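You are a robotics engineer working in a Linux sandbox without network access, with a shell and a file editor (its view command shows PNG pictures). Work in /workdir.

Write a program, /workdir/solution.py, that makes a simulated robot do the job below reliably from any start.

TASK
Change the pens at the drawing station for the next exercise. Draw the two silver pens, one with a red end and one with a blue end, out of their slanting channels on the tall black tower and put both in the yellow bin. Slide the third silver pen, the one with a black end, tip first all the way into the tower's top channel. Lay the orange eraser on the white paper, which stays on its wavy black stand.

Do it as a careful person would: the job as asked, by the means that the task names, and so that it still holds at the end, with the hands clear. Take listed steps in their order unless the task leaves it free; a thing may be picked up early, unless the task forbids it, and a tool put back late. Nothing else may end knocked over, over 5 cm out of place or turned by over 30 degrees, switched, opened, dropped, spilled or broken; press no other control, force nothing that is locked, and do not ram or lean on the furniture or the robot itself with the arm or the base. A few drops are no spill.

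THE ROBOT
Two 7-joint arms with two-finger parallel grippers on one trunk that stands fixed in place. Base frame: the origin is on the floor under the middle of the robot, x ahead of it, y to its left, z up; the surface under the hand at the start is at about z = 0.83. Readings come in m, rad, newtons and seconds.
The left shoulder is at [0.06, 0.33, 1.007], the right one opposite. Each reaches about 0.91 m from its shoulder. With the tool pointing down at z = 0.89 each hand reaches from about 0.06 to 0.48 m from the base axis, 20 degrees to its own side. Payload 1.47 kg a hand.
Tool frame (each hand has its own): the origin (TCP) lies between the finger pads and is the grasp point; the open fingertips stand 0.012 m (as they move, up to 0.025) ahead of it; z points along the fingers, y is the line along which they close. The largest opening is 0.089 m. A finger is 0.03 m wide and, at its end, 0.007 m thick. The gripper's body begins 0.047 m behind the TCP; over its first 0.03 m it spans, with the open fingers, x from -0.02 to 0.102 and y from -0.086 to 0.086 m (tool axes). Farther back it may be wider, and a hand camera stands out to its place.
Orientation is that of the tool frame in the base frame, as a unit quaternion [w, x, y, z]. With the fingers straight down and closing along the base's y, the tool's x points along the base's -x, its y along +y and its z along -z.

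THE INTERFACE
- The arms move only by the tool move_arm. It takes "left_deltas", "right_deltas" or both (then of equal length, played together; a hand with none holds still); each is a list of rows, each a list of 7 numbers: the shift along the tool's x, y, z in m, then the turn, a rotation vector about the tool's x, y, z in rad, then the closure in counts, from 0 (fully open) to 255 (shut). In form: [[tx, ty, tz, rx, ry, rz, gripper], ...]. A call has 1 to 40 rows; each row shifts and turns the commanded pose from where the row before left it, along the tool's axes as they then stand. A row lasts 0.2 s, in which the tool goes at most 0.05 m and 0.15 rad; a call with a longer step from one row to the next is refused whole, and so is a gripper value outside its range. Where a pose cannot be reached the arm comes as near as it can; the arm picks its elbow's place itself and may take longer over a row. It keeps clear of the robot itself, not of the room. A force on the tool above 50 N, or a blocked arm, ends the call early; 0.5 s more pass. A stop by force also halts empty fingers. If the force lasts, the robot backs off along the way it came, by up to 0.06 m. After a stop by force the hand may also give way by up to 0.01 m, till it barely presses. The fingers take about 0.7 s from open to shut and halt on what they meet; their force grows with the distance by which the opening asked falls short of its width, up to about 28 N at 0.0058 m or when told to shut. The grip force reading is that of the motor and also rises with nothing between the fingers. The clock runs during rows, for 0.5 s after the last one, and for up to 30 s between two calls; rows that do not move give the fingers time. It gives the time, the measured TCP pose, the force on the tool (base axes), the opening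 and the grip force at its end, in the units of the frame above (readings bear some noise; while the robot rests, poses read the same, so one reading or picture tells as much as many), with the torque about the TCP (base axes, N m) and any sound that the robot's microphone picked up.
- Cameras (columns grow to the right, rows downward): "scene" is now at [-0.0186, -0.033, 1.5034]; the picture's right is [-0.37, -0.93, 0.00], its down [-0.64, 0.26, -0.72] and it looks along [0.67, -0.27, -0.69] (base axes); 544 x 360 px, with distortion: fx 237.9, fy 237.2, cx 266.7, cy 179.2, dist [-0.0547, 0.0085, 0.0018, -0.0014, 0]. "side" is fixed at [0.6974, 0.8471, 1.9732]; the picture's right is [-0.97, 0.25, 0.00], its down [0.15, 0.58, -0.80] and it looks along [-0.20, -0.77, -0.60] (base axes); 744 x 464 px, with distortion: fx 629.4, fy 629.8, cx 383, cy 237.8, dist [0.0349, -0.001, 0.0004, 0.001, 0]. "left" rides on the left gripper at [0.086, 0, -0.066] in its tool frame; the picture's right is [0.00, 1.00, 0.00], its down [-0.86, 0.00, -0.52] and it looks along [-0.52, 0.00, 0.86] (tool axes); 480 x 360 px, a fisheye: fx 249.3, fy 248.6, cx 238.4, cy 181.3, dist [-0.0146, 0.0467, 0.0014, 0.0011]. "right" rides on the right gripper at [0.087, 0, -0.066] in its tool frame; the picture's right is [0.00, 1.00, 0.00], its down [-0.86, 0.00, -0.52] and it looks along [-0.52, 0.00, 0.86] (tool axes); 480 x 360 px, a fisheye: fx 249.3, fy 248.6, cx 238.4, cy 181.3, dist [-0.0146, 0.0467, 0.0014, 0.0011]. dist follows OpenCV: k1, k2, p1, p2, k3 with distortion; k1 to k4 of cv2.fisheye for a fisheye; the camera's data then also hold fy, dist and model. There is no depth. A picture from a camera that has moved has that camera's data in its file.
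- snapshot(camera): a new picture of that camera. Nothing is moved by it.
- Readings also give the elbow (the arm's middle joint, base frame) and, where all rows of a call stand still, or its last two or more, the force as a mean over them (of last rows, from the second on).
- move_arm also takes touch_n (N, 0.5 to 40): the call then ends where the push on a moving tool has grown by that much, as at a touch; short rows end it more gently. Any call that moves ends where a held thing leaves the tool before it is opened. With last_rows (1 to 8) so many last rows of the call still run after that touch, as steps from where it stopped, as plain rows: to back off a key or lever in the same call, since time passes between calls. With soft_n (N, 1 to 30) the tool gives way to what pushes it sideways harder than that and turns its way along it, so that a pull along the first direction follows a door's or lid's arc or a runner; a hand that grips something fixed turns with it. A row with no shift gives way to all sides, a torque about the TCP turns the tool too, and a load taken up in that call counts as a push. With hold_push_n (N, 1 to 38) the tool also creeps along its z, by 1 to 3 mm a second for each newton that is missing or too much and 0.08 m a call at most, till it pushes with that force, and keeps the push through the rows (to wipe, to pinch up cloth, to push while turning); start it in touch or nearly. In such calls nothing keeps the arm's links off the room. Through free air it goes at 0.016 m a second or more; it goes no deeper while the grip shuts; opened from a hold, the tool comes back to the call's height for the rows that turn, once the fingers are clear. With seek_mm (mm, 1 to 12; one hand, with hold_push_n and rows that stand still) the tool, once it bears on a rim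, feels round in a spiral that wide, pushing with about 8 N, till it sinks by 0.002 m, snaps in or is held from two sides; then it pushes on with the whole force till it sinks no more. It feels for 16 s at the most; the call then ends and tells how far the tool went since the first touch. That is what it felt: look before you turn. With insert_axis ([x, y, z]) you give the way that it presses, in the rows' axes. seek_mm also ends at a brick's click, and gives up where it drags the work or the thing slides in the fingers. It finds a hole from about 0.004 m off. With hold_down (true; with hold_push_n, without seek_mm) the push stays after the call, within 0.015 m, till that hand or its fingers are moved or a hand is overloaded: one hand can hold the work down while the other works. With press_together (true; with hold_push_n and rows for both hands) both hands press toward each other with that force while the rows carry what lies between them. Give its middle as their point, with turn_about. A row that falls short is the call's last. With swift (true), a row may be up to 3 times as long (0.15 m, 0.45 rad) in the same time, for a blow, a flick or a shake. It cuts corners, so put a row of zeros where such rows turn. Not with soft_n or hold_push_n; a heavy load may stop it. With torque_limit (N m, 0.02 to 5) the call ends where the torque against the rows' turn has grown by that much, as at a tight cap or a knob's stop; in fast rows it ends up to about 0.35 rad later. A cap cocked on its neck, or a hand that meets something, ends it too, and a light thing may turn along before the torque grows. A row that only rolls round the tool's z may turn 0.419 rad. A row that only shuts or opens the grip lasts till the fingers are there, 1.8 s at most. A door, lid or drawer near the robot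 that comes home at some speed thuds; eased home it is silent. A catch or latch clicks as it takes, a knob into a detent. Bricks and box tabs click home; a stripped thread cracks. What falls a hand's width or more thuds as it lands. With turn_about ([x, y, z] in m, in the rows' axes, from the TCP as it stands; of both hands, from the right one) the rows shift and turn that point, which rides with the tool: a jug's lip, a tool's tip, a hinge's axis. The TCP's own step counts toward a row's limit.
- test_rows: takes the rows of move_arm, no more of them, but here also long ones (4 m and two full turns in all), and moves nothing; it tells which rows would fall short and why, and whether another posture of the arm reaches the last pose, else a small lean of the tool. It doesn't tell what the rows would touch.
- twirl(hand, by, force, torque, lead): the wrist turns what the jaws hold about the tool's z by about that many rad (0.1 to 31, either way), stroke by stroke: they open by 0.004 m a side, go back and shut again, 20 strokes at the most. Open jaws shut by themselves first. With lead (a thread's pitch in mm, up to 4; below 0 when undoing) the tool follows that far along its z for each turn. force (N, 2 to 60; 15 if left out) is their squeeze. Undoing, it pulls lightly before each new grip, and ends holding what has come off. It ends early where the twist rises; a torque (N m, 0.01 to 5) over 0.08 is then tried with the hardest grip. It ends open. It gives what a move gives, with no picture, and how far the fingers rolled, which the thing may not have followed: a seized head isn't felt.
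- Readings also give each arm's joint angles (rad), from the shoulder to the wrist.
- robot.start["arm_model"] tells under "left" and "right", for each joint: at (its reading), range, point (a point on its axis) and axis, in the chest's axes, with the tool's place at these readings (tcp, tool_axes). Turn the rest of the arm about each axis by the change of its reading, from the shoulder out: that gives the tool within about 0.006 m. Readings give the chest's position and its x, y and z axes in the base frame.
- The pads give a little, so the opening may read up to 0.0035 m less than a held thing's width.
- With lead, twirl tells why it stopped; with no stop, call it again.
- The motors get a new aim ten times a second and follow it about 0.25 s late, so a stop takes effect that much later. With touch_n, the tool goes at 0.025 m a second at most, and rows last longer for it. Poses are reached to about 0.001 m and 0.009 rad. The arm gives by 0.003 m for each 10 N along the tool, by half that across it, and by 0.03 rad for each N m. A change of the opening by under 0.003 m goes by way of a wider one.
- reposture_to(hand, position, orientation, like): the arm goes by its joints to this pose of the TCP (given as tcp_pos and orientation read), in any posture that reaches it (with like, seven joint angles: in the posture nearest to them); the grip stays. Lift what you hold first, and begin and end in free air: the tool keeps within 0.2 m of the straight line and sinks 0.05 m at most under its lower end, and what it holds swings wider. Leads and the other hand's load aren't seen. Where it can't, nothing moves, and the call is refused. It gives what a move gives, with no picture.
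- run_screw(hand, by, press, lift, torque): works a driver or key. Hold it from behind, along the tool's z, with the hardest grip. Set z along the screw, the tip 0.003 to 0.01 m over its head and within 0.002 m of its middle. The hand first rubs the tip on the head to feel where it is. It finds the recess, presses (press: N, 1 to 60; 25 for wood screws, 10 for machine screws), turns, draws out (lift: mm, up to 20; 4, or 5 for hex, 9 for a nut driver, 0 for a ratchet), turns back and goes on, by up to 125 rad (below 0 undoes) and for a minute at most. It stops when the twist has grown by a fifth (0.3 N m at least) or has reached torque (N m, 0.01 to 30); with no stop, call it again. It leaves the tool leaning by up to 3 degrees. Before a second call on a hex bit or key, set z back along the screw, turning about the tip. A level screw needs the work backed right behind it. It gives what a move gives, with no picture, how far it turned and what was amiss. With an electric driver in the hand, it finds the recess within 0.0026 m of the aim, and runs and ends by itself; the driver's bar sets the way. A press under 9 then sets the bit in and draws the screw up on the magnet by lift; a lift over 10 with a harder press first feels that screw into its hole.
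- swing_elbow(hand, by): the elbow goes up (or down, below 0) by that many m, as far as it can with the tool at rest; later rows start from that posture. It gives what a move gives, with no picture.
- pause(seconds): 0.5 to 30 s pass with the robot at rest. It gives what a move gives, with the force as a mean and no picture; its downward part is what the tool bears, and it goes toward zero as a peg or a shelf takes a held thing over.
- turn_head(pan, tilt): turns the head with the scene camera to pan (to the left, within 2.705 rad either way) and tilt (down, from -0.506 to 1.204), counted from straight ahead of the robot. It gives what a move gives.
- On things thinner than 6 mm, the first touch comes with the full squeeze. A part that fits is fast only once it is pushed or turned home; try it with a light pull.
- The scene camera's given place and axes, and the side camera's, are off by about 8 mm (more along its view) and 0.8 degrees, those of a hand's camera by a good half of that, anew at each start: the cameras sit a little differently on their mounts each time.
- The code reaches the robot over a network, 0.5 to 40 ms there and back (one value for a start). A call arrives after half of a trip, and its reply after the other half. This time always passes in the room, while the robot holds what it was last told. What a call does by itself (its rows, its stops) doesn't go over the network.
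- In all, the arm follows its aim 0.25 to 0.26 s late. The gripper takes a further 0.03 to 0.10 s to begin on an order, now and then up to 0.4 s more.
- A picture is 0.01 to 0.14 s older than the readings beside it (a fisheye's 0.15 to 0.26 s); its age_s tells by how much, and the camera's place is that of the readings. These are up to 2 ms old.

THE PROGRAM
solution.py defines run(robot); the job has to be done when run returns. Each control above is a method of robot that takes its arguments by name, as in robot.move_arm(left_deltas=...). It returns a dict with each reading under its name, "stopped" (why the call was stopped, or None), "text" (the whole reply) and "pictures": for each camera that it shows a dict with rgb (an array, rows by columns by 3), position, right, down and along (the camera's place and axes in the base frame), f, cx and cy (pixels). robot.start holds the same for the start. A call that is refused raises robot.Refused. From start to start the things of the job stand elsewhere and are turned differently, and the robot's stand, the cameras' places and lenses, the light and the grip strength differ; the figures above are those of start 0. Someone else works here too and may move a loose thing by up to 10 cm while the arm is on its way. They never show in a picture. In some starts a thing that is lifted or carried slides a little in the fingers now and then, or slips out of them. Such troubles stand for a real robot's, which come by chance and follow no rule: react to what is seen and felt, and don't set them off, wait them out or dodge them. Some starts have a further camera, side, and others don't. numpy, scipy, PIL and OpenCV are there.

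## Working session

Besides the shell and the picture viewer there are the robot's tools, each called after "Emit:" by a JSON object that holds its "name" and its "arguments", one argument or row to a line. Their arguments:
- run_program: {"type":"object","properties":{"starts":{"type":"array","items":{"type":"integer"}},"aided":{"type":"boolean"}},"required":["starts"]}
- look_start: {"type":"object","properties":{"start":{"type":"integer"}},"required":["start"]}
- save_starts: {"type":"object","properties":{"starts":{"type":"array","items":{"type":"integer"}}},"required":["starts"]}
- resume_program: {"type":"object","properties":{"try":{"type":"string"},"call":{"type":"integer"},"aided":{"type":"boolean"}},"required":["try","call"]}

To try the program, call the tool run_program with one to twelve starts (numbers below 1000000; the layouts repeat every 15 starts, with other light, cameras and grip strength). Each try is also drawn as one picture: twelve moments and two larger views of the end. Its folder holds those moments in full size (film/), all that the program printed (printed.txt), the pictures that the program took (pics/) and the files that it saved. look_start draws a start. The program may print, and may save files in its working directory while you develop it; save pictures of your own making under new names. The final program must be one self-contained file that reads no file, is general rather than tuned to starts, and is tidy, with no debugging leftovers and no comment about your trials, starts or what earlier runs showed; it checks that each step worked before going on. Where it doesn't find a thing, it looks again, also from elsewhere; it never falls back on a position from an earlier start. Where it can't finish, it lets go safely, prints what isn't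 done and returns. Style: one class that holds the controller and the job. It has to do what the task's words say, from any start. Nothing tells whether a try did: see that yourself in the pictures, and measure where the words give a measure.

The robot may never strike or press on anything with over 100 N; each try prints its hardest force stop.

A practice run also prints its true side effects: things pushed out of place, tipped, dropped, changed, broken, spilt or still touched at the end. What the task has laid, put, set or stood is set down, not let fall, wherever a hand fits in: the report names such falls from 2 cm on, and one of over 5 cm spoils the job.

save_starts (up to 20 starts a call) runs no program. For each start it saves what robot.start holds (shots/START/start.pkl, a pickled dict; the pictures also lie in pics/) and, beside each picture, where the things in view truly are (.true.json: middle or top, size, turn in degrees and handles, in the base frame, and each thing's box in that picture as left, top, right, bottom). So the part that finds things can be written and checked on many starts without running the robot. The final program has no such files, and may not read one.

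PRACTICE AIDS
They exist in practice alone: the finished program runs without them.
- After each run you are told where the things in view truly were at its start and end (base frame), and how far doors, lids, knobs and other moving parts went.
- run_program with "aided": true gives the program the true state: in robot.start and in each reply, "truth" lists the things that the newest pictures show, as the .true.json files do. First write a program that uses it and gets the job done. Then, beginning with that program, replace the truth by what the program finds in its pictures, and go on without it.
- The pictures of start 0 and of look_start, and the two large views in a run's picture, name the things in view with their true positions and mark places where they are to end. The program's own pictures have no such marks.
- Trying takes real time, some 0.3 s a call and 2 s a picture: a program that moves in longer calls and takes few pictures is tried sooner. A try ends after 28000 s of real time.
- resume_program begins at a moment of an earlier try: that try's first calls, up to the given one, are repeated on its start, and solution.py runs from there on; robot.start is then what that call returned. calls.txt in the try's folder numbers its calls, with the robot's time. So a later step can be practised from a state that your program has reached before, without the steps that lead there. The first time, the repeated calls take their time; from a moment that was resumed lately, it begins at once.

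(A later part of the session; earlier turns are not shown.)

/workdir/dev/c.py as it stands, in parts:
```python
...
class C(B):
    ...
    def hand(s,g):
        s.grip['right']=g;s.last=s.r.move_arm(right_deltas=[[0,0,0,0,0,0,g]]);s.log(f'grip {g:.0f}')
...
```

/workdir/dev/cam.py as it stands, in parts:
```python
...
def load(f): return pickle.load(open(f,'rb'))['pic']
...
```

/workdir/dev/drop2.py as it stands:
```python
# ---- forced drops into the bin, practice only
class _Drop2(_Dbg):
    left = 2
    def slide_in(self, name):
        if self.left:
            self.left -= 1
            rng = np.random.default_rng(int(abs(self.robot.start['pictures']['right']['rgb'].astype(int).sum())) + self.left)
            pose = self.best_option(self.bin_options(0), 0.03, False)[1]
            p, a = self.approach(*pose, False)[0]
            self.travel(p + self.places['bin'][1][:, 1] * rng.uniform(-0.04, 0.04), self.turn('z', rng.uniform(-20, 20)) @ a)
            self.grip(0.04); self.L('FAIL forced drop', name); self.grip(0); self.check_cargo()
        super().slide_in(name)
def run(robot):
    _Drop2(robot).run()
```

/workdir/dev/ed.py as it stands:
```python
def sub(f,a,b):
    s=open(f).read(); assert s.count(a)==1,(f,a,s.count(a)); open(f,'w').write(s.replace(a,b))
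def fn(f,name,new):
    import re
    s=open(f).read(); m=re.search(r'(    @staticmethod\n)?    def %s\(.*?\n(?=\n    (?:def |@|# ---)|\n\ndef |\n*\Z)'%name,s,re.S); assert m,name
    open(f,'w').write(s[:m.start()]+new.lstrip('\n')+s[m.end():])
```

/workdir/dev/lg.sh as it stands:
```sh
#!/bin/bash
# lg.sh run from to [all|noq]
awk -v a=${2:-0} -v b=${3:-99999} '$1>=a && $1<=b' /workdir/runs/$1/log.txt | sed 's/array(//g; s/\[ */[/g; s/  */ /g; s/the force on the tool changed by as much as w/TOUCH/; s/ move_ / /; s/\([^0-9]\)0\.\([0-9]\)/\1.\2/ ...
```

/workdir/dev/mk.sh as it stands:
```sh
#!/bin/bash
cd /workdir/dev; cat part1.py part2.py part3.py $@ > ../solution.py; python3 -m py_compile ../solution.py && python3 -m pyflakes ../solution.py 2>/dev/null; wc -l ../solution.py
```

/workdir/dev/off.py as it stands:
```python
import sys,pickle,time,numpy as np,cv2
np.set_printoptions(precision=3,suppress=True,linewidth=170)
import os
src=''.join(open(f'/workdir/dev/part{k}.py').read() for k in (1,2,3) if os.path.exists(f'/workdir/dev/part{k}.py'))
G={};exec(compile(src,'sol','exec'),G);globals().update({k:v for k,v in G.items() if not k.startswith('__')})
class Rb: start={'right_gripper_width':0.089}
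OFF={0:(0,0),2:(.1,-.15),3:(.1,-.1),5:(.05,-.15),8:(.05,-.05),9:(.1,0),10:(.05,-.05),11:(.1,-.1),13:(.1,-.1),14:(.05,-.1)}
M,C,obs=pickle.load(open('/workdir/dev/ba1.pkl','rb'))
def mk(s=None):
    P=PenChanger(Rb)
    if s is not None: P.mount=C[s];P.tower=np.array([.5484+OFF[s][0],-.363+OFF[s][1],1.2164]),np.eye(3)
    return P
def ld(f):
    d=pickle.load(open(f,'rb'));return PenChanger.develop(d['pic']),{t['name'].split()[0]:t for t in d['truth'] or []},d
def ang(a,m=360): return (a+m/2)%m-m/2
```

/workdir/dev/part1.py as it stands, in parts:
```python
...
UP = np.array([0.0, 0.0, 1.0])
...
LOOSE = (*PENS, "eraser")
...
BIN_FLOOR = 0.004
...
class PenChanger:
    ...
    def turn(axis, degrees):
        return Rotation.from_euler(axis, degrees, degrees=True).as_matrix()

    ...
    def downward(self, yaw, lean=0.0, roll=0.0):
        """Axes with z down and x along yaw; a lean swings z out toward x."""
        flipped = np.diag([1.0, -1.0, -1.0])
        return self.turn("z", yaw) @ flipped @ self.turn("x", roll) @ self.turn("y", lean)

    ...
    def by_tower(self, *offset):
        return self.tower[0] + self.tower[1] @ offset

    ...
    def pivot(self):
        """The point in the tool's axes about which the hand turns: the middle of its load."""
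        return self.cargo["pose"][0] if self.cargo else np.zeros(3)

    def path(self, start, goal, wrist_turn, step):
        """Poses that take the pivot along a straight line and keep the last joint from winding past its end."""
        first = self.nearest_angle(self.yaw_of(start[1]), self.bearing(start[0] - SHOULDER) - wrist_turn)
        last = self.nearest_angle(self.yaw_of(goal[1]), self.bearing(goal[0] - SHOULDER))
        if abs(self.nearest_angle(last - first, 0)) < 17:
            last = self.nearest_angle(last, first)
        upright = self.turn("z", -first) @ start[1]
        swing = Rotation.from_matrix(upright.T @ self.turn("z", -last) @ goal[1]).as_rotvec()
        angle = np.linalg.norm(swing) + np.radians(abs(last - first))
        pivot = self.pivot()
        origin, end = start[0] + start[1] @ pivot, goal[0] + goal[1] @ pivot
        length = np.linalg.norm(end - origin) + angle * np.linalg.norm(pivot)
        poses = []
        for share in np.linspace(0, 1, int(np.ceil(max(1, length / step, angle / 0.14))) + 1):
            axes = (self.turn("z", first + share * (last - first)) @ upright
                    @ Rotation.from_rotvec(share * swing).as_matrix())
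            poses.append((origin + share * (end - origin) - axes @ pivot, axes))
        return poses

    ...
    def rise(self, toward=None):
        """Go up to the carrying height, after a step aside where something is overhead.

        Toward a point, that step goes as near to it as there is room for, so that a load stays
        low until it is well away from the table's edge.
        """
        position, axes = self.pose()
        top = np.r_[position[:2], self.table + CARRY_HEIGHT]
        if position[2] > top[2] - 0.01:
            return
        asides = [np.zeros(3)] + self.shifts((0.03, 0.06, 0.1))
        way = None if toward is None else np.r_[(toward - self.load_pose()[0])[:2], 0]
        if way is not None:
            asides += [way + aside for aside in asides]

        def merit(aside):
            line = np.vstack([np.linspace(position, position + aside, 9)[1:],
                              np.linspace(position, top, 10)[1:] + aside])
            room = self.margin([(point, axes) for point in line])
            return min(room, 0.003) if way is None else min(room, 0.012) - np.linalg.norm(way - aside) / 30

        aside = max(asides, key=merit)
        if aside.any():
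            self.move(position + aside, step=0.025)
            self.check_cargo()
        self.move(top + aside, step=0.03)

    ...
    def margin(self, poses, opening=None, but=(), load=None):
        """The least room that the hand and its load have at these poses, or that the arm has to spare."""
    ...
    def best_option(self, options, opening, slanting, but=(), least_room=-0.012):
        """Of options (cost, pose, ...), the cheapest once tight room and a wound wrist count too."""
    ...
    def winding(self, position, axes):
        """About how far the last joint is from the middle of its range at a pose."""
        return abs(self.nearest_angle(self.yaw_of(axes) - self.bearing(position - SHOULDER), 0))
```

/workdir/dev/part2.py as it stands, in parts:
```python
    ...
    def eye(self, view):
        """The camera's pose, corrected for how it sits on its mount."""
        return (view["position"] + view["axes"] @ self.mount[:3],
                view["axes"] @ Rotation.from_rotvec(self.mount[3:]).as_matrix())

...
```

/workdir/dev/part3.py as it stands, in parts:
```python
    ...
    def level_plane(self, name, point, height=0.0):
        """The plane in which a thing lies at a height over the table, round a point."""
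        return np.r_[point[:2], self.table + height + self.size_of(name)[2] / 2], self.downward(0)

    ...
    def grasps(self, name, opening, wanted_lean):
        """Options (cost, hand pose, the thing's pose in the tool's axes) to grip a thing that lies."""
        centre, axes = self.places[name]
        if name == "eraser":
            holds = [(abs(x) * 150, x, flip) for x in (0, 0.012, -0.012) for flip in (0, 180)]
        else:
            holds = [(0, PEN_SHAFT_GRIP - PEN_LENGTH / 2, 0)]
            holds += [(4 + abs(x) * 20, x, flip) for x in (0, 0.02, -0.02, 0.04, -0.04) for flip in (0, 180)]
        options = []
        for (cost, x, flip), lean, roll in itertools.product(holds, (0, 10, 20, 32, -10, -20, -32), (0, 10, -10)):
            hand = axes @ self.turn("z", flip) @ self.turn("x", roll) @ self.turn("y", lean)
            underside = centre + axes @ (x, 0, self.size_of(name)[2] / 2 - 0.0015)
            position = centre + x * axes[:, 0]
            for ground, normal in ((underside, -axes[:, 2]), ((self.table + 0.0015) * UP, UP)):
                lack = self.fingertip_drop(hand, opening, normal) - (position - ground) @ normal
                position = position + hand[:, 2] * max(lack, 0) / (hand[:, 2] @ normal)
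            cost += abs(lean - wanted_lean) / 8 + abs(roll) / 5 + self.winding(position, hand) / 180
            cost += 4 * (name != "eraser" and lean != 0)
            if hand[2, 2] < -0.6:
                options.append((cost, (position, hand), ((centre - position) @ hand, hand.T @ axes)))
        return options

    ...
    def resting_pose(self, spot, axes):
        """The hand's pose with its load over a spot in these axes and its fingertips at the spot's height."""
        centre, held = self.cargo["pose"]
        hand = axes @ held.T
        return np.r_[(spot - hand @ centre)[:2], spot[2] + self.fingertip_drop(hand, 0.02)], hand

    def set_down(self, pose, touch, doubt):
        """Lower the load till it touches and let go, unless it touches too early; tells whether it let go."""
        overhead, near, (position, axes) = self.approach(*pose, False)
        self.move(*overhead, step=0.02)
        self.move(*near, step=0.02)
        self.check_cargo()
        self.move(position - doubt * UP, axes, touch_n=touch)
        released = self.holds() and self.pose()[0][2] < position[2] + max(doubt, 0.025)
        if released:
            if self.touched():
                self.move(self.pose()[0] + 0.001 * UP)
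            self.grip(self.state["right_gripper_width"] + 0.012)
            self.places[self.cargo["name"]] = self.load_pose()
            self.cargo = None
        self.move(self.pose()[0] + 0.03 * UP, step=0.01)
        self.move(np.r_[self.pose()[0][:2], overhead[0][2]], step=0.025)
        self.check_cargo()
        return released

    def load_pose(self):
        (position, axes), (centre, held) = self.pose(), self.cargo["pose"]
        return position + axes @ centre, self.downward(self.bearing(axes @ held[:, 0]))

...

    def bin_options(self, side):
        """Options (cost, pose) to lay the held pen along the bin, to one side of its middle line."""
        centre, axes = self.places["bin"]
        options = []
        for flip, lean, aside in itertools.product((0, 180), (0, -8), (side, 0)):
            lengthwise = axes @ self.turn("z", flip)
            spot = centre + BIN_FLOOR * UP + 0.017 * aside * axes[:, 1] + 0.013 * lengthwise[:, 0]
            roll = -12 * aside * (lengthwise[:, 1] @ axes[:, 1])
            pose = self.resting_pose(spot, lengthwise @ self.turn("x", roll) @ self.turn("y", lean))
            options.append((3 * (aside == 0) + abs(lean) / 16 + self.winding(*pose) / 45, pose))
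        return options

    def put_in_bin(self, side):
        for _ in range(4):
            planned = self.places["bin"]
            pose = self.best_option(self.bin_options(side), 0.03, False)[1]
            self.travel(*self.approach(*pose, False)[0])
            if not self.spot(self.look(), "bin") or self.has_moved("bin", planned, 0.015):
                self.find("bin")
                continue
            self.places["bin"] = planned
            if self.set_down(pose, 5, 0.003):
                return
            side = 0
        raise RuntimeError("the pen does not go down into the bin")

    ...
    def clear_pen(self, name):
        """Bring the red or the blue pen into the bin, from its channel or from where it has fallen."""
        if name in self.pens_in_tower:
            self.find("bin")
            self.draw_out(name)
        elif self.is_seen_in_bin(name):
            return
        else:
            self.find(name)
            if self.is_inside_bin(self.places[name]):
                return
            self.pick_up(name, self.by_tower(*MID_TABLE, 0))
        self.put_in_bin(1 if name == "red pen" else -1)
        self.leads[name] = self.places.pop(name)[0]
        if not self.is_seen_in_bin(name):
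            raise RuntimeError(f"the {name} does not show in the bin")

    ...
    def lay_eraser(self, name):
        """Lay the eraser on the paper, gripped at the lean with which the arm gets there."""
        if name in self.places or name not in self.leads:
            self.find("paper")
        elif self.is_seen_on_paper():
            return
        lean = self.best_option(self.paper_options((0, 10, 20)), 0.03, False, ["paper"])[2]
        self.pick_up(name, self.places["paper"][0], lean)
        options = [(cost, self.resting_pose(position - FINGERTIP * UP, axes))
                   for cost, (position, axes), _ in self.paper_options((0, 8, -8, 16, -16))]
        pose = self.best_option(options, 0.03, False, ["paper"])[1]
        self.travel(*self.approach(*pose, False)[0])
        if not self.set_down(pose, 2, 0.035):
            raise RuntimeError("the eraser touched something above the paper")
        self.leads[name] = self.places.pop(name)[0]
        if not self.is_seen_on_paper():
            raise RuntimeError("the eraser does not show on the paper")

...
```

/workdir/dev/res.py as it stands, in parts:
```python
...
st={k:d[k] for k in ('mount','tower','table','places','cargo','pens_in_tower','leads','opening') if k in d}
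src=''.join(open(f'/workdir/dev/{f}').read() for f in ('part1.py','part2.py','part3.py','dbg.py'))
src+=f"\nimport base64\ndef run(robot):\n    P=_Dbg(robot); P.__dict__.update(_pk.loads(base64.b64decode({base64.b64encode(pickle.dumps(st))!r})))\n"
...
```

```bash
cd /workdir/dev; for s in 23 24 25 27; do ./lg.sh 021_start$s 0 125 | grep PLAN | cut -c1-160; done; ./lg.sh 021_start24 125 260 | grep -vE "False|confirm|LOOK.*find" | cut -c1-150 | head -40; ./lg.sh 021_start25 250 330 | grep -vE "False|confirm|LOOK.*find"| cut -c1-150 | head -30
```

```text
57.0 PLAN () .64 [.362 -.401 .863] z [-.198 -.15 -.969] yaw -20 room .0045
101.1 PLAN () .7 [.37 -.376 .863] z [-.067 .239 -.969] yaw -18 room .0022
124.0 PLAN ['black pen'] .38 [.401 -.202 .856] z [0. 0. -1.] yaw 89 room .0105
60.3 PLAN () 1.7 [.491 -.287 .861] z [.196 .068 -.978] yaw -71 room .0089
105.4 PLAN () 1.68 [.462 -.297 .861] z [-.196 -.068 -.978] yaw -71 room .0049
58.0 PLAN () 2.64 [.464 -.548 .861] z [-.208 -.001 -.978] yaw 90 room .0089
102.2 PLAN () 2.26 [.492 -.408 .863] z [.207 .138 -.969] yaw -90 room .0032
56.7 PLAN () 1.73 [.533 -.438 .861] z [.208 -.003 -.978] yaw -91 room .0089
104.2 PLAN () 1.73 [.504 -.437 .861] z [-.208 .004 -.978] yaw -91 room .0036
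125.3 RET set_down True 
129.4 SPOT bin ([.499, -.359, .83 ]), 110) ([.501, -.361, .892], -161.0, 0)
129.4 SPOT blue pen ([.484, -.377, .839]), -72) ([.486, -.38, .843], -161.0, 89)
129.4 RET is_seen_in_bin True 
129.4 RET clear_pen None 
129.4 PLAN ['black pen'] .36 [.45 -.151 .855] z [0. 0. -1.] yaw 90 room .0105
137.8 LOOK v013 line_up 
137.8 SPOT black pen ([.449, -.112, .839]), 90) ([.45, -.112, .839], 90.0, 89)
137.8 PLAN ['black pen'] .36 [.449 -.153 .855] z [0. 0. -1.] yaw 90 room .0105
145.6 LOOK v014 spot_pen_in_hand IN [41.6 .3 16.8] tilt 89
145.6 RET spot_pen_in_hand black pen [.041 0. .016]
150.5 FAIL load_pen there is no room for the hand
150.5 PLAN () 1.76 [.471 -.133 .854] z [0. 0. -1.] yaw 30 room .0083
160.6 let_go>lay_aside>set_down [.47 -.131 .856] F [-.2, .1, .6] w .0155 stopped in row 3 (right hand): the force on t 
165.8 RET set_down True 
165.8 RET lay_aside None 
165.8 PLAN ['black pen'] .02 [.469 -.131 .857] z [0. 0. -1.] yaw 30 room .0127
170.7 LOOK v015 line_up 
170.7 SPOT eraser ([.369, .008, .836]), 132) ([.374, -.001, .836], -50.0, 0)
170.7 SPOT black pen ([.506, -.108, .841]), 30) ([.505, -.11, .839], 30.0, 89)
170.7 PLAN ['black pen'] .02 [.47 -.129 .857] z [0. 0. -1.] yaw 30 room .0127
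178.5 LOOK v016 spot_pen_in_hand IN [39.5 .1 19.6] tilt 89
178.5 RET spot_pen_in_hand black pen [.039 0. .018]
182.9 FAIL load_pen there is no room for the hand
182.9 PLAN () 1.76 [.473 -.132 .854] z [0. 0. -1.] yaw 30 room .0061
191.8 let_go>lay_aside>set_down [.474 -.132 .86 ] F [-1.0, .1, -.3] w .0158 stopped in row 3 (right hand): the force on t 
196.9 RET set_down True 
196.9 RET lay_aside None 
196.9 PLAN ['black pen'] .03 [.472 -.134 .86 ] z [0. 0. -1.] yaw 30 room .0154
201.3 LOOK v017 line_up 
201.3 SPOT eraser ([.369, .009, .836]), 132) ([.374, -.001, .836], -50.0, 0)
201.3 SPOT black pen ([.51 , -.111, .844]), 30) ([.508, -.113, .839], 30.0, 89)
201.3 PLAN ['black pen'] .02 [.474 -.131 .86 ] z [0. 0. -1.] yaw 30 room .0154
214.0 SPOT black pen ([.569, -.125, .839]), 31) ([.57, -.127, .839], 31.0, 89)
218.0 SPOT black pen ([.569, -.126, .839]), 31) ([.57, -.127, .839], 31.0, 89)
220.9 SPOT black pen ([.568, -.125, .839]), 31) ([.57, -.127, .839], 31.0, 89)
220.9 SPOT3 black pen ([.569, -.125, .839]), 31, 0) ([.57, -.127, .839], 31.0, 89)
220.9 FAIL load_pen the fingers did not get the black pen as planned
220.9 PLAN ['black pen'] 6.56 [.527 -.151 .859] z [.293 .177 -.94 ] yaw 31 room .0046
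226.8 LOOK v021 line_up 
255.8 LOOK v027 spot_pen_in_hand IN [42.8 .3 16.9] tilt 69
255.8 RET spot_pen_in_hand black pen [.041 0. .017]
275.6 load_pen>push_home [.587 -.406 1.223] F [-.8, -.7, .9] w .0072 stopped in row 4 (right hand): the force on t 
277.9 RET push_home True 
279.8 LOOK v028 is_seen_home 
279.8 RET is_seen_home True 
279.8 RET load_pen None 
284.4 SPOT paper ([.675, -.064, .97 ]), 4) ([.663, -.06, .969], None, None)
284.4 PLAN ['paper'] 1.25 [.643 -.078 .994] z [.159 .069 -.985] yaw 23 room .0838
284.4 PLAN ['eraser'] .08 [.361 -.297 .858] z [.163 .06 -.985] yaw 20 room .0113
291.7 LOOK v030 line_up 
291.7 SPOT eraser ([.363, -.297, .836]), 21) ([.354, -.301, .836], -159.0, 0)
291.7 PLAN ['eraser'] .08 [.36 -.298 .858] z [.162 .062 -.985] yaw 21 room .0113
304.8 SPOT eraser ([.431, -.282, .836]), 21) ([.422, -.287, .836], -160.0, 0)
307.8 SPOT eraser ([.431, -.283, .836]), 20) ([.422, -.287, .836], -160.0, 0)
311.1 SPOT eraser ([.43 , -.281, .836]), 21) ([.422, -.287, .836], -160.0, 0)
311.1 SPOT3 eraser ([.432, -.282, .836]), 21, 0) ([.422, -.287, .836], -160.0, 0)
311.1 FAIL lay_eraser the fingers did not get the eraser as planned
314.4 SPOT paper ([.678, -.064, .97 ]), 5) ([.663, -.06, .969], None, None)
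314.4 PLAN ['paper'] 1.25 [.646 -.078 .994] z [.159 .069 -.985] yaw 23 room .081
314.4 PLAN ['eraser'] .07 [.428 -.283 .858] z [.163 .061 -.985] yaw 21 room .0113
320.1 LOOK v035 line_up 
320.1 SPOT eraser ([.431, -.283, .836]), 20) ([.422, -.287, .836], -160.0, 0)
320.1 PLAN ['eraser'] .07 [.428 -.284 .858] z [.163 .06 -.985] yaw 20 room .0113
```

```bash
cd /workdir/dev; python3 - <<'E'
from ed import *
fn('part3.py','bin_options','''
    def bin_options(self, side):
        """Options (cost, pose) to lay the held pen along the bin, if possible clear of the pens in it."""
        centre, axes = self.places["bin"]
        options = []
        for flip, lean, aside, ahead in itertools.product((0, 180), (0, -8), (1, 0, -1), (0.013, -0.013)):
            lengthwise = axes @ self.turn("z", flip)
            spot = centre + BIN_FLOOR * UP + 0.017 * aside * axes[:, 1] + ahead * lengthwise[:, 0]
            roll = -12 * aside * (lengthwise[:, 1] @ axes[:, 1])
            pose = self.resting_pose(spot, lengthwise @ self.turn("x", roll) @ self.turn("y", lean))
            cost = 3 * abs(aside - side) + abs(lean) / 16 + (ahead < 0) + self.winding(*pose) / 45
            options.append((cost + 300 * max(0, -self.margin([pose], 0.03)), pose))
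        return options
''')
sub('part3.py','pose = self.best_option(self.bin_options(side), 0.03, False)[1]','pose = self.best_option(self.bin_options(side), 0.03, False, LOOSE)[1]')
sub('drop2.py','0.03, False)[1]','0.03, False, LOOSE)[1]')
sub('part3.py','''            self.places[self.cargo["name"]] = self.load_pose()
''','''            self.leads[self.cargo["name"]] = self.load_centre()
''')
fn('part3.py','load_pose','')
sub('part3.py','''        self.leads[name] = self.places.pop(name)[0]
        if not self.is_seen_in_bin''','''        if not self.is_seen_in_bin''')
sub('part3.py','''        self.leads[name] = self.places.pop(name)[0]
        if not self.is_seen_on_paper''','''        if not self.is_seen_on_paper''')
sub('part1.py','self.load_pose()[0]','self.load_centre()')
sub('part1.py','''    def path(self, start''','''    def load_centre(self):
        position, axes = self.pose()
        return position + axes @ self.pivot()

    def path(self, start''')
E
grep -n "load_pose" part*.py; sed -n 238,256p part3.py
cat > ot14.py <<'E'
from off import *
import glob
rng=np.random.default_rng(0)
res=[]
for f in sorted(glob.glob('/workdir/runs/018_*/v009.pkl')+glob.glob('/workdir/runs/019_*/v009.pkl')+glob.glob('/workdir/runs/016_*/v009.pkl')):
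    d=pickle.load(open(f,'rb'));P=mk();P.tower,P.table,P.mount=d['tower'],d['table'],d['mount']
    if 'bin' not in d['places']: continue
    P.places={k:d['places'][k] for k in ('bin','paper') if k in d['places']};c,A=P.places['bin']
    holds=[(np.array([0.0835,0,0.007]),np.eye(3))]
    P.places['red pen']=P.level_plane('red pen',P.by_tower(-0.17,0.22,0))[0],P.downward(0)
    g=P.grasps('red pen',0.031,0);del P.places['red pen']
    holds+=[g[i][2] for i in rng.choice(len(g),14,replace=False)]+[o[2] for o in g if o[0]<1.5]
    out=[]
    for h in holds:
        P.cargo={'name':'red pen','pose':h};P.places['blue pen']=c+0.009*UP+rng.uniform(-.02,.02,3)*[1,1,0],A@P.turn('z',rng.uniform(-25,25))
        if not out: del P.places['blue pen']
        try: o=P.best_option(P.bin_options(1),0.03,False,LOOSE);out.append(round(P.margin([o[1]],0.03,LOOSE)*1000))
        except RuntimeError: out.append('X')
    print(f[14:-9],out)
E
python3 ot14.py
```

```text
            self.cargo = None
        self.move(self.pose()[0] + 0.03 * UP, step=0.01)
        self.move(np.r_[self.pose()[0][:2], overhead[0][2]], step=0.025)
        self.check_cargo()
        return released


    def lay_aside(self):
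        """Set the load down on a free part of the table, turned so that it is easy to pick up again."""
        options = []
        for x, y, yaw in itertools.product((0, -0.04, -0.08), (0, 0.06, 0.12, 0.2), range(-90, 181, 30)):
            spot = np.r_[self.by_tower(MID_TABLE[0] + x, MID_TABLE[1] + y, 0)[:2], self.table]
            cost = 10 * np.hypot(x, y) + abs(yaw - 45) / 30
            options.append((cost, self.resting_pose(spot, self.downward(yaw))))
        pose = self.best_option(options, 0.07, False)[1]
        self.travel(*self.approach(*pose, False)[0])
        if not self.set_down(pose, 4, 0.004):
            raise RuntimeError("the table is not free there")

016_start1 [9, -4, -4, -4, -4, -4, -4, -5, -4, -11, -4, 9, 8, -4, -5, 8]
016_start12 [9, -7, -4, 8, -4, -4, -4, 8, -4, -1, -4, -4, -4, 8, 8, 8]
016_start4 [5, -4, -8, -4, -4, 8, 8, -4, 7, -4, 6, 8, -4, -4, 8, 8]
016_start6 [5, -4, 8, 8, -4, -4, -4, -4, -4, 8, 'X', -4, -4, 8, -1, 8]
016_start7 [5, -4, -11, -4, -5, -4, -4, -3, -7, -4, -4, -8, -4, -4, -4, 8]
016_start8 [5, -4, -5, 'X', -5, -4, -5, -4, 8, 8, 9, -4, -4, 8, 8, 8]
018_start15 [5, 8, 1, 8, 8, 7, -4, -5, -4, -4, -4, 0, -11, -4, -4, 8]
018_start16 [9, -4, -4, -4, -4, -4, -4, 4, 7, -4, -4, 1, -4, -3, -4, 8]
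018_start17 [9, 'X', 9, -5, -4, -4, 8, -5, -4, -5, -4, -7, -5, -4, -4, 8]
018_start19 [5, 'X', -4, 'X', 8, -4, -4, -4, -5, -4, -8, -4, -4, 8, -4, 8]
018_start20 [5, 8, -4, 'X', -4, -4, 8, -7, -4, 'X', 8, 8, -7, 7, -4, 8]
018_start21 [5, 2, -5, 8, 3, -4, -4, -4, -5, -11, 8, -1, -4, -4, -9, 8]
018_start22 [5, 8, -5, -7, 7, -4, -4, -7, 7, 9, -11, 6, 8, 8, -4, 8]
019_start23 [5, -3, -4, -4, -5, 'X', -3, -4, -5, 7, 7, 8, -11, -4, -4, 8]
019_start24 [9, 9, 9, 8, -4, -7, -4, -4, -4, -4, -4, 8, -3, 3, 8, 8]
019_start25 [9, -4, -4, 9, -4, -4, -4, 8, 8, 8, 8, 3, -4, -1, -4, 8]
019_start26 [5, -4, -5, 9, -4, -4, 9, -4, -4, -3, -4, -4, -4, -5, -4, 8]
019_start27 [9, 8, -4, 9, -4, -4, -3, 8, 1, -4, -4, -4, -4, -4, -4, 8]
019_start28 [9, 8, -1, -4, 8, -3, -5, -4, -4, -4, -4, -4, -4, -4, -3, 8]
```

```bash
cd /workdir/dev; python3 - <<'E'
from ed import *
sub('part3.py','''        return released


    def lay_aside''','''        return released

    def lay_aside''')
sub('part3.py','''                options.append((cost, (position, hand), ((centre - position) @ hand, hand.T @ axes)))
''','''                held = (centre - position) @ hand, self.turn("y", -lean) @ self.turn("z", flip)
                options.append((cost, (position, hand), held))
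''')
E
python3 ot14.py
```

```text
016_start1 [9, 7, -4, 4, 2, 4, 7, 8, 7, -11, 8, 9, 8, 7, 2, 8]
016_start12 [9, -7, 8, 8, 4, 7, 7, 8, 8, -1, 7, 8, 7, 8, 8, 8]
016_start4 [5, 7, -7, 4, 7, 8, 8, 2, 7, 7, 6, 8, 7, 7, 8, 8]
016_start6 [5, 7, 8, 8, 5, -4, 7, 6, 7, 8, 'X', 7, 7, 8, -1, 8]
016_start7 [5, 8, -9, 7, 8, 7, 2, 8, -7, 7, 7, -7, 7, 7, 7, 8]
016_start8 [5, 0, 7, 'X', 4, 7, 7, 8, 8, 8, 9, 4, 7, 8, 8, 8]
018_start15 [5, 8, 1, 8, 8, 7, 7, 4, 7, 5, 7, 0, -11, 7, 7, 8]
018_start16 [9, -2, 7, 3, 7, 7, 3, 4, 7, 7, 8, 1, 5, 3, 3, 8]
018_start17 [9, 'X', 9, 7, 6, 3, 8, -4, 8, 7, 8, -7, 7, 2, 8, 8]
018_start19 [5, 'X', 0, 'X', 8, 7, 7, 5, 7, 7, 7, 7, 7, 8, 4, 8]
018_start20 [5, 8, 7, 'X', 7, 7, 8, -7, 7, 'X', 8, 8, -7, 7, 7, 8]
018_start21 [5, 2, 7, 8, 3, 7, 7, 3, 4, -11, 8, -1, 7, 7, -9, 8]
018_start22 [5, 8, 8, -7, 7, -3, 7, -7, 7, 9, -11, 6, 8, 8, 8, 8]
019_start23 [5, -3, 7, 7, 8, -7, -3, -4, 7, 7, 7, 8, -11, 7, 2, 8]
019_start24 [9, 9, 9, 8, 7, -7, 7, 7, 7, 7, 8, 8, 8, 3, 8, 8]
019_start25 [9, 8, 7, 9, 7, 8, 8, 8, 8, 8, 8, 3, 7, -1, 8, 8]
019_start26 [5, 7, -4, 9, 8, 7, 9, 7, 7, 8, 3, 7, 5, 7, -4, 8]
019_start27 [9, 8, 8, 9, 0, 7, 8, 8, 1, 8, 8, 8, 6, 3, 8, 8]
019_start28 [9, 8, -1, 7, 8, 8, 7, 7, 7, 7, 7, 8, 7, 8, 3, 8]
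```

```bash
cd /workdir/dev; ./mk.sh dbg.py drop2.py
```

```text
1361 ../solution.py
```

Emit:
{"name": "run_program", "arguments": {
  "starts": [23,24,25,27],
  "aided": true
}}

```text
start 23: the program ran to its end; ended at 891 s after 615 calls; force stops 0; side effects: pen was dropped, not set down; picture: runs/022_start23/film.png
truly, at the start (base frame, m): red plotting pen middle [0.675, -0.415, 1.187], turned -29.0 degrees; parts bin middle [0.432, -0.412, 0.892], turned 72.0 degrees; blue plotting pen middle [0.677, -0.412, 1.129], turned 35.0 degrees; black plotting pen middle [0.4, -0.162, 0.839], turned 90.0 degrees; top pen channel top [0.741, -0.413, 1.162], turned 0.0 degrees; eraser middle [0.482, -0.009, 0.836], turned -54.0 degrees; white paper middle [0.663, -0.06, 0.969]; aluminium cube middle [0.439, 0.339, 0.85], turned 89.0 degrees; aluminium cube middle [0.439, 0.297, 0.85], turned 91.0 degrees; aluminium cube middle [0.439, 0.255, 0.85], turned 90.0 degrees; aluminium cube middle [0.481, 0.339, 0.85], turned 89.0 degrees; aluminium cube middle [0.481, 0.297, 0.85], turned 91.0 degrees; aluminium cube middle [0.481, 0.255, 0.85], turned 89.0 degrees; silver cube tray middle [0.481, 0.297, 0.835], turned 90.0 degrees; aluminium cube middle [0.523, 0.339, 0.85], turned 91.0 degrees; aluminium cube middle [0.523, 0.297, 0.85], turned 90.0 degrees
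truly, at the end (base frame, m): red plotting pen middle [0.434, -0.439, 0.843], turned -102.0 degrees; parts bin middle [0.431, -0.411, 0.892], turned 71.0 degrees; blue plotting pen middle [0.458, -0.371, 0.843], turned -117.0 degrees; black plotting pen middle [0.678, -0.414, 1.186], turned 62.0 degrees; top pen channel top [0.741, -0.413, 1.162], turned 0.0 degrees; eraser middle [0.624, -0.08, 0.971], turned -158.0 degrees; white paper middle [0.662, -0.06, 0.969]; reference pin middle [0.714, -0.215, 1.459], slid to 0.0 (shut 0.0, open 0.035); aluminium cube middle [0.439, 0.339, 0.85], turned 89.0 degrees; aluminium cube middle [0.439, 0.297, 0.85], turned 91.0 degrees; aluminium cube middle [0.439, 0.255, 0.85], turned 90.0 degrees; aluminium cube middle [0.481, 0.339, 0.85], turned 89.0 degrees; aluminium cube middle [0.481, 0.297, 0.85], turned 91.0 degrees; aluminium cube middle [0.481, 0.255, 0.85], turned 89.0 degrees; silver cube tray middle [0.481, 0.297, 0.835], turned 90.0 degrees; aluminium cube middle [0.523, 0.339, 0.85], turned 91.0 degrees
truly, parts that move: reference pin slides from 0 (shut) to 35 (open) mm: 0 at the start, 0 to 0 on the way, 0 at the end
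Setback: the black pen slipped out of the fingers
Setback: the black pen was not found
Setback: the hand cannot be lined up with the black pen
Setback: the black pen slipped out of the fingers
Setback: the fingers did not get the black pen as planned
The job is done.

start 24: the program ran to its end; ended at 1101 s after 753 calls; force stops 0; side effects: pen was dropped, not set down; picture: runs/022_start24/film.png
truly, at the start (base frame, m): red plotting pen middle [0.725, -0.365, 1.187], turned -29.0 degrees; parts bin middle [0.502, -0.361, 0.892], turned -161.0 degrees; blue plotting pen middle [0.727, -0.362, 1.129], turned 35.0 degrees; black plotting pen middle [0.45, -0.112, 0.839], turned 90.0 degrees; top pen channel top [0.791, -0.363, 1.162], turned 0.0 degrees; eraser middle [0.374, -0.001, 0.836], turned -50.0 degrees; white paper middle [0.713, -0.01, 0.969]; aluminium cube middle [0.489, 0.347, 0.85], turned 91.0 degrees; aluminium cube middle [0.489, 0.305, 0.85], turned 90.0 degrees; aluminium cube middle [0.489, 0.389, 0.85], turned 89.0 degrees; aluminium cube middle [0.531, 0.347, 0.85], turned 91.0 degrees; aluminium cube middle [0.531, 0.305, 0.85], turned 89.0 degrees; aluminium cube middle [0.531, 0.389, 0.85], turned 89.0 degrees; silver cube tray middle [0.531, 0.347, 0.835], turned 90.0 degrees
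truly, at the end (base frame, m): red plotting pen middle [0.526, -0.362, 0.843], turned -168.0 degrees; parts bin middle [0.494, -0.36, 0.892], turned -158.0 degrees; blue plotting pen middle [0.499, -0.327, 0.843], turned -168.0 degrees; black plotting pen middle [0.482, -0.367, 0.843], turned 16.0 degrees; top pen channel top [0.791, -0.363, 1.162], turned 0.0 degrees; eraser middle [0.675, -0.033, 0.971], turned -156.0 degrees; white paper middle [0.713, -0.009, 0.969]; reference pin middle [0.764, -0.165, 1.459], slid to 0.0 (shut 0.0, open 0.035); aluminium cube middle [0.489, 0.347, 0.85], turned 91.0 degrees; aluminium cube middle [0.489, 0.305, 0.85], turned 90.0 degrees; aluminium cube middle [0.489, 0.389, 0.85], turned 89.0 degrees; aluminium cube middle [0.531, 0.347, 0.85], turned 91.0 degrees; aluminium cube middle [0.531, 0.305, 0.85], turned 89.0 degrees; aluminium cube middle [0.531, 0.389, 0.85], turned 89.0 degrees; silver cube tray middle [0.531, 0.347, 0.835], turned 90.0 degrees
truly, parts that move: reference pin slides from 0 (shut) to 35 (open) mm: 0 at the start, 0 to 0 on the way, 0 at the end
Setback: the black pen slipped out of the fingers
Setback: the black pen slipped out of the fingers
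Setback: the black pen was not found
Setback: the hand cannot be lined up with the black pen
Setback: the fingers did not get the black pen as planned
Setback: the fingers did not get the black pen as planned
Setback: the fingers did not get the black pen as planned
Setback: the hand cannot be lined up with the black pen
Setback: the fingers did not get the black pen as planned
Not done: the black pen is not all the way in the top channel

start 25: the program ran to its end; ended at 1045 s after 745 calls; force stops 0; side effects: pen was dropped, not set down; picture: runs/022_start25/film.png
truly, at the start (base frame, m): red plotting pen middle [0.675, -0.415, 1.187], turned -29.0 degrees; parts bin middle [0.48, -0.477, 0.892], turned -1.0 degrees; blue plotting pen middle [0.677, -0.412, 1.129], turned 35.0 degrees; black plotting pen middle [0.4, -0.162, 0.839], turned 90.0 degrees; top pen channel top [0.741, -0.413, 1.162], turned 0.0 degrees; eraser middle [0.354, -0.301, 0.836], turned -159.0 degrees; white paper middle [0.663, -0.06, 0.969]; aluminium cube middle [0.439, 0.339, 0.85], turned 89.0 degrees; aluminium cube middle [0.439, 0.297, 0.85], turned 91.0 degrees; aluminium cube middle [0.481, 0.339, 0.85], turned 89.0 degrees; aluminium cube middle [0.481, 0.297, 0.85], turned 91.0 degrees; aluminium cube middle [0.439, 0.255, 0.85], turned 90.0 degrees; aluminium cube middle [0.481, 0.255, 0.85], turned 89.0 degrees; aluminium cube middle [0.523, 0.339, 0.85], turned 91.0 degrees; aluminium cube middle [0.523, 0.297, 0.85], turned 90.0 degrees; aluminium cube middle [0.523, 0.255, 0.85], turned 89.0 degrees
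truly, at the end (base frame, m): red plotting pen middle [0.426, -0.462, 0.843], turned 9.0 degrees; parts bin middle [0.479, -0.477, 0.892], turned -1.0 degrees; blue plotting pen middle [0.513, -0.463, 0.843], turned 2.0 degrees; black plotting pen middle [0.467, -0.476, 0.843], turned 4.0 degrees; top pen channel top [0.741, -0.413, 1.162], turned 0.0 degrees; eraser middle [0.629, -0.082, 0.971], turned -158.0 degrees; white paper middle [0.663, -0.06, 0.969]; reference pin middle [0.714, -0.215, 1.459], slid to 0.0 (shut 0.0, open 0.035); aluminium cube middle [0.439, 0.339, 0.85], turned 89.0 degrees; aluminium cube middle [0.439, 0.297, 0.85], turned 91.0 degrees; aluminium cube middle [0.481, 0.339, 0.85], turned 89.0 degrees; aluminium cube middle [0.481, 0.297, 0.85], turned 91.0 degrees; aluminium cube middle [0.439, 0.255, 0.85], turned 90.0 degrees; aluminium cube middle [0.481, 0.255, 0.85], turned 89.0 degrees; aluminium cube middle [0.523, 0.339, 0.85], turned 91.0 degrees; aluminium cube middle [0.523, 0.297, 0.85], turned 90.0 degrees
truly, parts that move: reference pin slides from 0 (shut) to 35 (open) mm: 0 at the start, 0 to 0 on the way, 0 at the end
Setback: the black pen slipped out of the fingers
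Setback: the black pen was not found
Setback: the black pen was not found
Setback: the hand cannot be lined up with the black pen
Setback: the hand cannot be lined up with the black pen
Setback: the hand cannot be lined up with the black pen
Setback: the hand cannot be lined up with the black pen
Setback: the hand cannot be lined up with the black pen
Setback: the hand cannot be lined up with the black pen
Not done: the black pen is not all the way in the top channel

start 27: the program ran to its end; ended at 1386 s after 955 calls; force stops 0; side effects: yellow bin was pushed out of place; yellow bin was dropped, not set down; picture: runs/022_start27/film.png
truly, at the start (base frame, m): red plotting pen middle [0.725, -0.515, 1.187], turned -29.0 degrees; parts bin middle [0.516, -0.507, 0.892], turned 179.0 degrees; blue plotting pen middle [0.727, -0.512, 1.129], turned 35.0 degrees; black plotting pen middle [0.45, -0.262, 0.839], turned 90.0 degrees; top pen channel top [0.791, -0.513, 1.162], turned 0.0 degrees; eraser middle [0.354, -0.25, 0.836], turned 111.0 degrees; white paper middle [0.713, -0.16, 0.969]; aluminium cube middle [0.489, 0.239, 0.85], turned 89.0 degrees; aluminium cube middle [0.489, 0.197, 0.85], turned 91.0 degrees; aluminium cube middle [0.531, 0.239, 0.85], turned 89.0 degrees; aluminium cube middle [0.489, 0.155, 0.85], turned 90.0 degrees
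truly, at the end (base frame, m): red plotting pen middle [0.396, -0.258, 0.855], turned 104.0 degrees; parts bin middle [0.43, -0.253, 0.902], turned 95.0 degrees; blue plotting pen middle [0.391, -0.219, 0.856], turned 111.0 degrees; black plotting pen middle [0.396, -0.293, 0.855], turned -67.0 degrees; top pen channel top [0.791, -0.513, 1.162], turned 0.0 degrees; eraser middle [0.393, -0.264, 0.836], turned 78.0 degrees; white paper middle [0.713, -0.16, 0.969]; aluminium cube middle [0.686, -0.552, 0.971], turned 90.0 degrees; aluminium cube middle [0.489, 0.239, 0.85], turned 89.0 degrees; aluminium cube middle [0.489, 0.197, 0.85], turned 91.0 degrees; aluminium cube middle [0.531, 0.239, 0.85], turned 89.0 degrees; aluminium cube middle [0.489, 0.155, 0.85], turned 90.0 degrees
truly, parts that move: reference pin slides from 0 (shut) to 35 (open) mm: 0 at the start, 0 to 0 on the way, 0 at the end
Setback: the black pen slipped out of the fingers
Setback: the black pen was not found
Setback: the hand cannot be lined up with the black pen
Setback: the hand cannot be lined up with the black pen
Setback: the hand cannot be lined up with the black pen
Setback: the fingers did not get the black pen as planned
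Setback: the fingers did not get the black pen as planned
Setback: the hand cannot be lined up with the black pen
Setback: the black pen was not found
Setback: the eraser was not found
Setback: the eraser was not found
Setback: the eraser was not found
Setback: the eraser was not found
Not done: the black pen is not all the way in the top channel; the eraser is not on the paper
```

```bash
cd /workdir; python3 - <<'E'
import pickle,glob,numpy as np
for r in ('022_start27',):
    last=None
    for f in sorted(glob.glob(f'/workdir/runs/{r}/v*.pkl')):
        d=pickle.load(open(f,'rb'));T={t['name'].split()[0]:t for t in d['truth'] or []}
        if 'parts' in T:
            c=np.array(T['parts']['centre'])
            if last is not None and np.linalg.norm(c-last[0])>0.002: print(r,last[1],f[-8:-4],d['read']['t'],(c-last[0]).round(3))
            last=c,f[-8:-4]
E
for s in 25 27; do dev/lg.sh 022_start$s 140 700 | grep -E "SPOT3|FAIL|PLAN" | cut -c1-140 | head -42; echo; done
```

```text
022_start27 v030 v031 269.5 [-0.015  0.121  0.   ]
022_start27 v049 v050 479.6 [-0.013 -0.003  0.   ]
022_start27 v053 v054 513.9 [0.003 0.002 0.   ]
022_start27 v069 v070 692.0 [-0.013 -0.003  0.   ]
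022_start27 v073 v074 724.2 [0.026 0.016 0.   ]
022_start27 v077 v078 752.4 [0.002 0.    0.   ]
022_start27 v078 v079 766.2 [-0.02  -0.007  0.   ]
022_start27 v103 v104 1033.5 [-0.106  0.135  0.086]
022_start27 v104 v105 1038.6 [-0.027  0.032 -0.001]
022_start27 v105 v106 1043.1 [-0.04  -0.056  0.001]
022_start27 v106 v107 1048.3 [ 0.083  0.112 -0.001]
022_start27 v107 v108 1054.5 [-0.033 -0.091 -0.048]
022_start27 v108 v109 1059.7 [-0.001 -0.07   0.   ]
022_start27 v109 v110 1065.0 [0.002 0.138 0.   ]
022_start27 v110 v111 1070.1 [-0.087 -0.168  0.069]
022_start27 v111 v112 1074.2 [ 0.217  0.027 -0.047]
022_start27 v112 v113 1080.4 [-0.136  0.198  0.008]
022_start27 v113 v114 1087.9 [ 0.002 -0.295  0.023]
022_start27 v114 v115 1093.3 [-0.004  0.068  0.   ]
022_start27 v115 v116 1098.3 [ 0.008 -0.138 -0.001]
022_start27 v116 v117 1105.5 [-0.036  0.427  0.001]
022_start27 v117 v118 1110.2 [0.069 0.003 0.   ]
022_start27 v118 v119 1115.3 [-0.14  -0.007  0.   ]
022_start27 v119 v120 1119.8 [ 0.165 -0.118 -0.05 ]
022_start27 v120 v121 1125.0 [-0.054 -0.043 -0.001]
022_start27 v121 v122 1128.8 [0.109 0.083 0.001]
022_start27 v122 v123 1135.6 [-0.096 -0.404  0.045]
022_start27 v123 v124 1141.1 [0.149 0.027 0.005]
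022_start27 v124 v125 1149.3 [-0.008  0.401  0.189]
022_start27 v125 v126 1152.6 [-0.031 -0.061 -0.053]
022_start27 v126 v127 1156.0 [-0.083  0.062  0.028]
022_start27 v127 v128 1159.4 [-0.012 -0.13   0.025]
022_start27 v128 v129 1167.8 [ 0.044 -0.009 -0.258]
022_start27 v129 v130 1174.6 [-0.013  0.002 -0.011]
147.3 PLAN ('red pen', 'blue pen', 'black pen', 'eraser') 5.55 [.478 -.45 .858] z [0. 0. -1.] yaw -90 room .01
153.3 FAIL forced drop black pen
154.4 FAIL load_pen the black pen slipped out of the fingers
180.9 SPOT3 black pen False ([.49, -.488, .843], 3.0, 89)
216.0 FAIL load_pen the black pen was not found
233.6 SPOT3 black pen False ([.49, -.488, .843], 3.0, 89)
248.4 SPOT3 black pen False ([.49, -.488, .843], 3.0, 89)
262.4 SPOT3 black pen False ([.49, -.488, .843], 3.0, 89)
306.6 FAIL load_pen the black pen was not found
317.1 SPOT3 black pen False ([.49, -.488, .843], 3.0, 89)
329.2 SPOT3 black pen ([.49 , -.487, .839]), -87, 0) ([.49, -.488, .843], 3.0, 89)
329.2 PLAN none
329.2 PLAN ['black pen'] 34.49 [.486 -.415 .875] z [0. 0. -1.] yaw -90 room .004
358.7 SPOT3 black pen ([.508, -.469, .885]), -78, 33) ([.496, -.477, .843], 2.0, 89)
358.7 PLAN ['black pen'] 6.33 [.502 -.459 .902] z [.283 -.493 -.823] yaw -75 room .0073
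377.2 SPOT3 black pen ([.515, -.471, .839]), -73, 0) ([.496, -.477, .843], 2.0, 89)
377.2 PLAN none
377.2 PLAN ['black pen'] 34.5 [.494 -.402 .875] z [0. 0. -1.] yaw -90 room .0029
407.7 SPOT3 black pen ([.467, -.475, .839]), -86, 0) ([.467, -.476, .843], 4.0, 89)
407.7 PLAN ['black pen'] 2.4 [.468 -.433 .859] z [-.173 -.012 -.985] yaw -86 room .0076
426.9 SPOT3 black pen ([.466, -.474, .839]), -86, 0) ([.467, -.476, .843], 4.0, 89)
426.9 PLAN ['black pen'] 2.4 [.467 -.432 .859] z [-.173 -.011 -.985] yaw -86 room .0035
444.4 SPOT3 black pen ([.467, -.475, .839]), -86, 0) ([.467, -.476, .843], 4.0, 89)
444.4 PLAN ['black pen'] 2.4 [.468 -.433 .859] z [-.173 -.013 -.985] yaw -86 room .0034
461.6 SPOT3 black pen ([.466, -.474, .839]), -86, 0) ([.467, -.476, .843], 4.0, 89)
461.6 FAIL load_pen the hand cannot be lined up with the black pen
461.6 PLAN ['black pen'] 2.4 [.467 -.432 .859] z [-.173 -.011 -.985] yaw -86 room .004
479.3 SPOT3 black pen ([.467, -.474, .839]), -86, 0) ([.467, -.476, .843], 4.0, 89)
479.3 PLAN ['black pen'] 2.4 [.467 -.433 .859] z [-.173 -.011 -.985] yaw -86 room .0035
496.9 SPOT3 black pen ([.466, -.473, .839]), -86, 0) ([.467, -.476, .843], 4.0, 89)
496.9 PLAN ['black pen'] 2.4 [.467 -.432 .859] z [-.173 -.012 -.985] yaw -86 room .0037
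513.9 SPOT3 black pen ([.466, -.474, .839]), -86, 0) ([.467, -.476, .843], 4.0, 89)
513.9 PLAN ['black pen'] 2.4 [.467 -.433 .859] z [-.173 -.011 -.985] yaw -86 room .004
530.1 SPOT3 black pen ([.467, -.475, .839]), -86, 0) ([.467, -.476, .843], 4.0, 89)
530.1 PLAN ['black pen'] 2.4 [.467 -.433 .859] z [-.173 -.011 -.985] yaw -86 room .004
546.4 SPOT3 black pen ([.466, -.474, .839]), -86, 0) ([.467, -.476, .843], 4.0, 89)
546.4 PLAN ['black pen'] 2.4 [.467 -.433 .859] z [-.173 -.011 -.985] yaw -86 room .004
562.6 SPOT3 black pen ([.467, -.474, .839]), -86, 0) ([.467, -.476, .843], 4.0, 89)
562.6 FAIL load_pen the hand cannot be lined up with the black pen
562.6 PLAN ['black pen'] 2.4 [.468 -.433 .859] z [-.173 -.012 -.985] yaw -86 room .0036
578.2 SPOT3 black pen False ([.467, -.476, .843], 4.0, 89)
586.9 SPOT3 black pen ([.466, -.475, .839]), -87, 0) ([.467, -.476, .843], 4.0, 89)

148.8 PLAN ('red pen', 'blue pen', 'black pen', 'eraser') 5.5 [.517 -.481 .858] z [0. 0. -1.] yaw -90 room .01
154.9 FAIL forced drop black pen
156.0 FAIL load_pen the black pen slipped out of the fingers
167.2 SPOT3 black pen False ([.573, -.52, .843], 2.0, 89)
219.0 FAIL load_pen the black pen was not found
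237.2 SPOT3 black pen ([.574, -.519, .839]), -89, 0) ([.573, -.52, .843], 2.0, 89)
237.2 PLAN none
237.2 PLAN ['black pen'] 36.79 [.565 -.443 .875] z [.497 -.287 -.819] yaw 60 room -.001
277.3 SPOT3 black pen ([.56 , -.393, .839]), -82, 0) ([.56, -.394, .843], 9.0, 89)
277.3 PLAN none
277.3 PLAN ['black pen'] 34.55 [.55 -.321 .875] z [0. 0. -1.] yaw 90 room .013
309.8 SPOT3 black pen ([.561, -.393, .839]), -82, 0) ([.56, -.394, .843], 9.0, 89)
309.8 PLAN none
309.8 PLAN ['black pen'] 34.55 [.55 -.321 .875] z [0. 0. -1.] yaw 90 room .0128
343.8 SPOT3 black pen ([.56 , -.393, .839]), -83, 0) ([.56, -.394, .843], 9.0, 89)
343.8 PLAN none
343.8 PLAN ['black pen'] 34.55 [.55 -.321 .875] z [0. 0. -1.] yaw 90 room .004
377.5 SPOT3 black pen ([.561, -.393, .839]), -82, 0) ([.56, -.394, .843], 8.0, 89)
377.5 PLAN none
377.5 PLAN ['black pen'] 34.55 [.551 -.321 .875] z [0. 0. -1.] yaw 90 room .0131
412.3 SPOT3 black pen ([.561, -.393, .839]), -83, 0) ([.561, -.394, .843], 8.0, 89)
412.3 PLAN none
412.3 PLAN ['black pen'] 34.55 [.551 -.321 .875] z [0. 0. -1.] yaw 90 room .004
447.2 SPOT3 black pen ([.562, -.393, .839]), -82, 0) ([.561, -.394, .843], 8.0, 89)
447.2 FAIL load_pen the hand cannot be lined up with the black pen
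447.2 PLAN ['black pen'] 10.22 [.559 -.37 .858] z [.023 -.172 -.985] yaw 98 room .0
458.1 PLAN ['black pen'] 2.44 [.552 -.354 .859] z [.172 .023 -.985] yaw -82 room -.002
458.1 PLAN none
458.1 PLAN ['black pen'] 34.55 [.551 -.323 .875] z [0. 0. -1.] yaw 90 room .0133
490.2 SPOT3 black pen ([.546, -.394, .839]), -80, 0) ([.544, -.396, .843], 9.0, 89)
490.2 PLAN ['black pen'] 4.98 [.543 -.374 .856] z [0. 0. -1.] yaw 100 room .0002
501.2 PLAN ['black pen'] .43 [.538 -.355 .856] z [0. 0. -1.] yaw -81 room -.0012
501.2 PLAN ['black pen'] 10.07 [.541 -.373 .858] z [.028 -.171 -.985] yaw -81 room .0002
513.9 PLAN ['black pen'] 4.97 [.545 -.374 .856] z [0. 0. -1.] yaw 98 room -.0019
513.9 PLAN none
513.9 PLAN ['black pen'] 34.55 [.538 -.322 .875] z [0. 0. -1.] yaw 90 room .0127
548.5 SPOT3 black pen ([.549, -.394, .839]), -82, 0) ([.547, -.395, .843], 8.0, 89)
548.5 PLAN none
548.5 PLAN ['black pen'] 34.55 [.538 -.322 .875] z [0. 0. -1.] yaw 90 room .0135
579.6 SPOT3 black pen ([.549, -.394, .839]), -82, 0) ([.547, -.395, .843], 8.0, 89)
579.6 FAIL load_pen the hand cannot be lined up with the black pen
579.6 PLAN ['black pen'] 10.22 [.546 -.371 .858] z [.025 -.172 -.985] yaw 98 room .0003
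```

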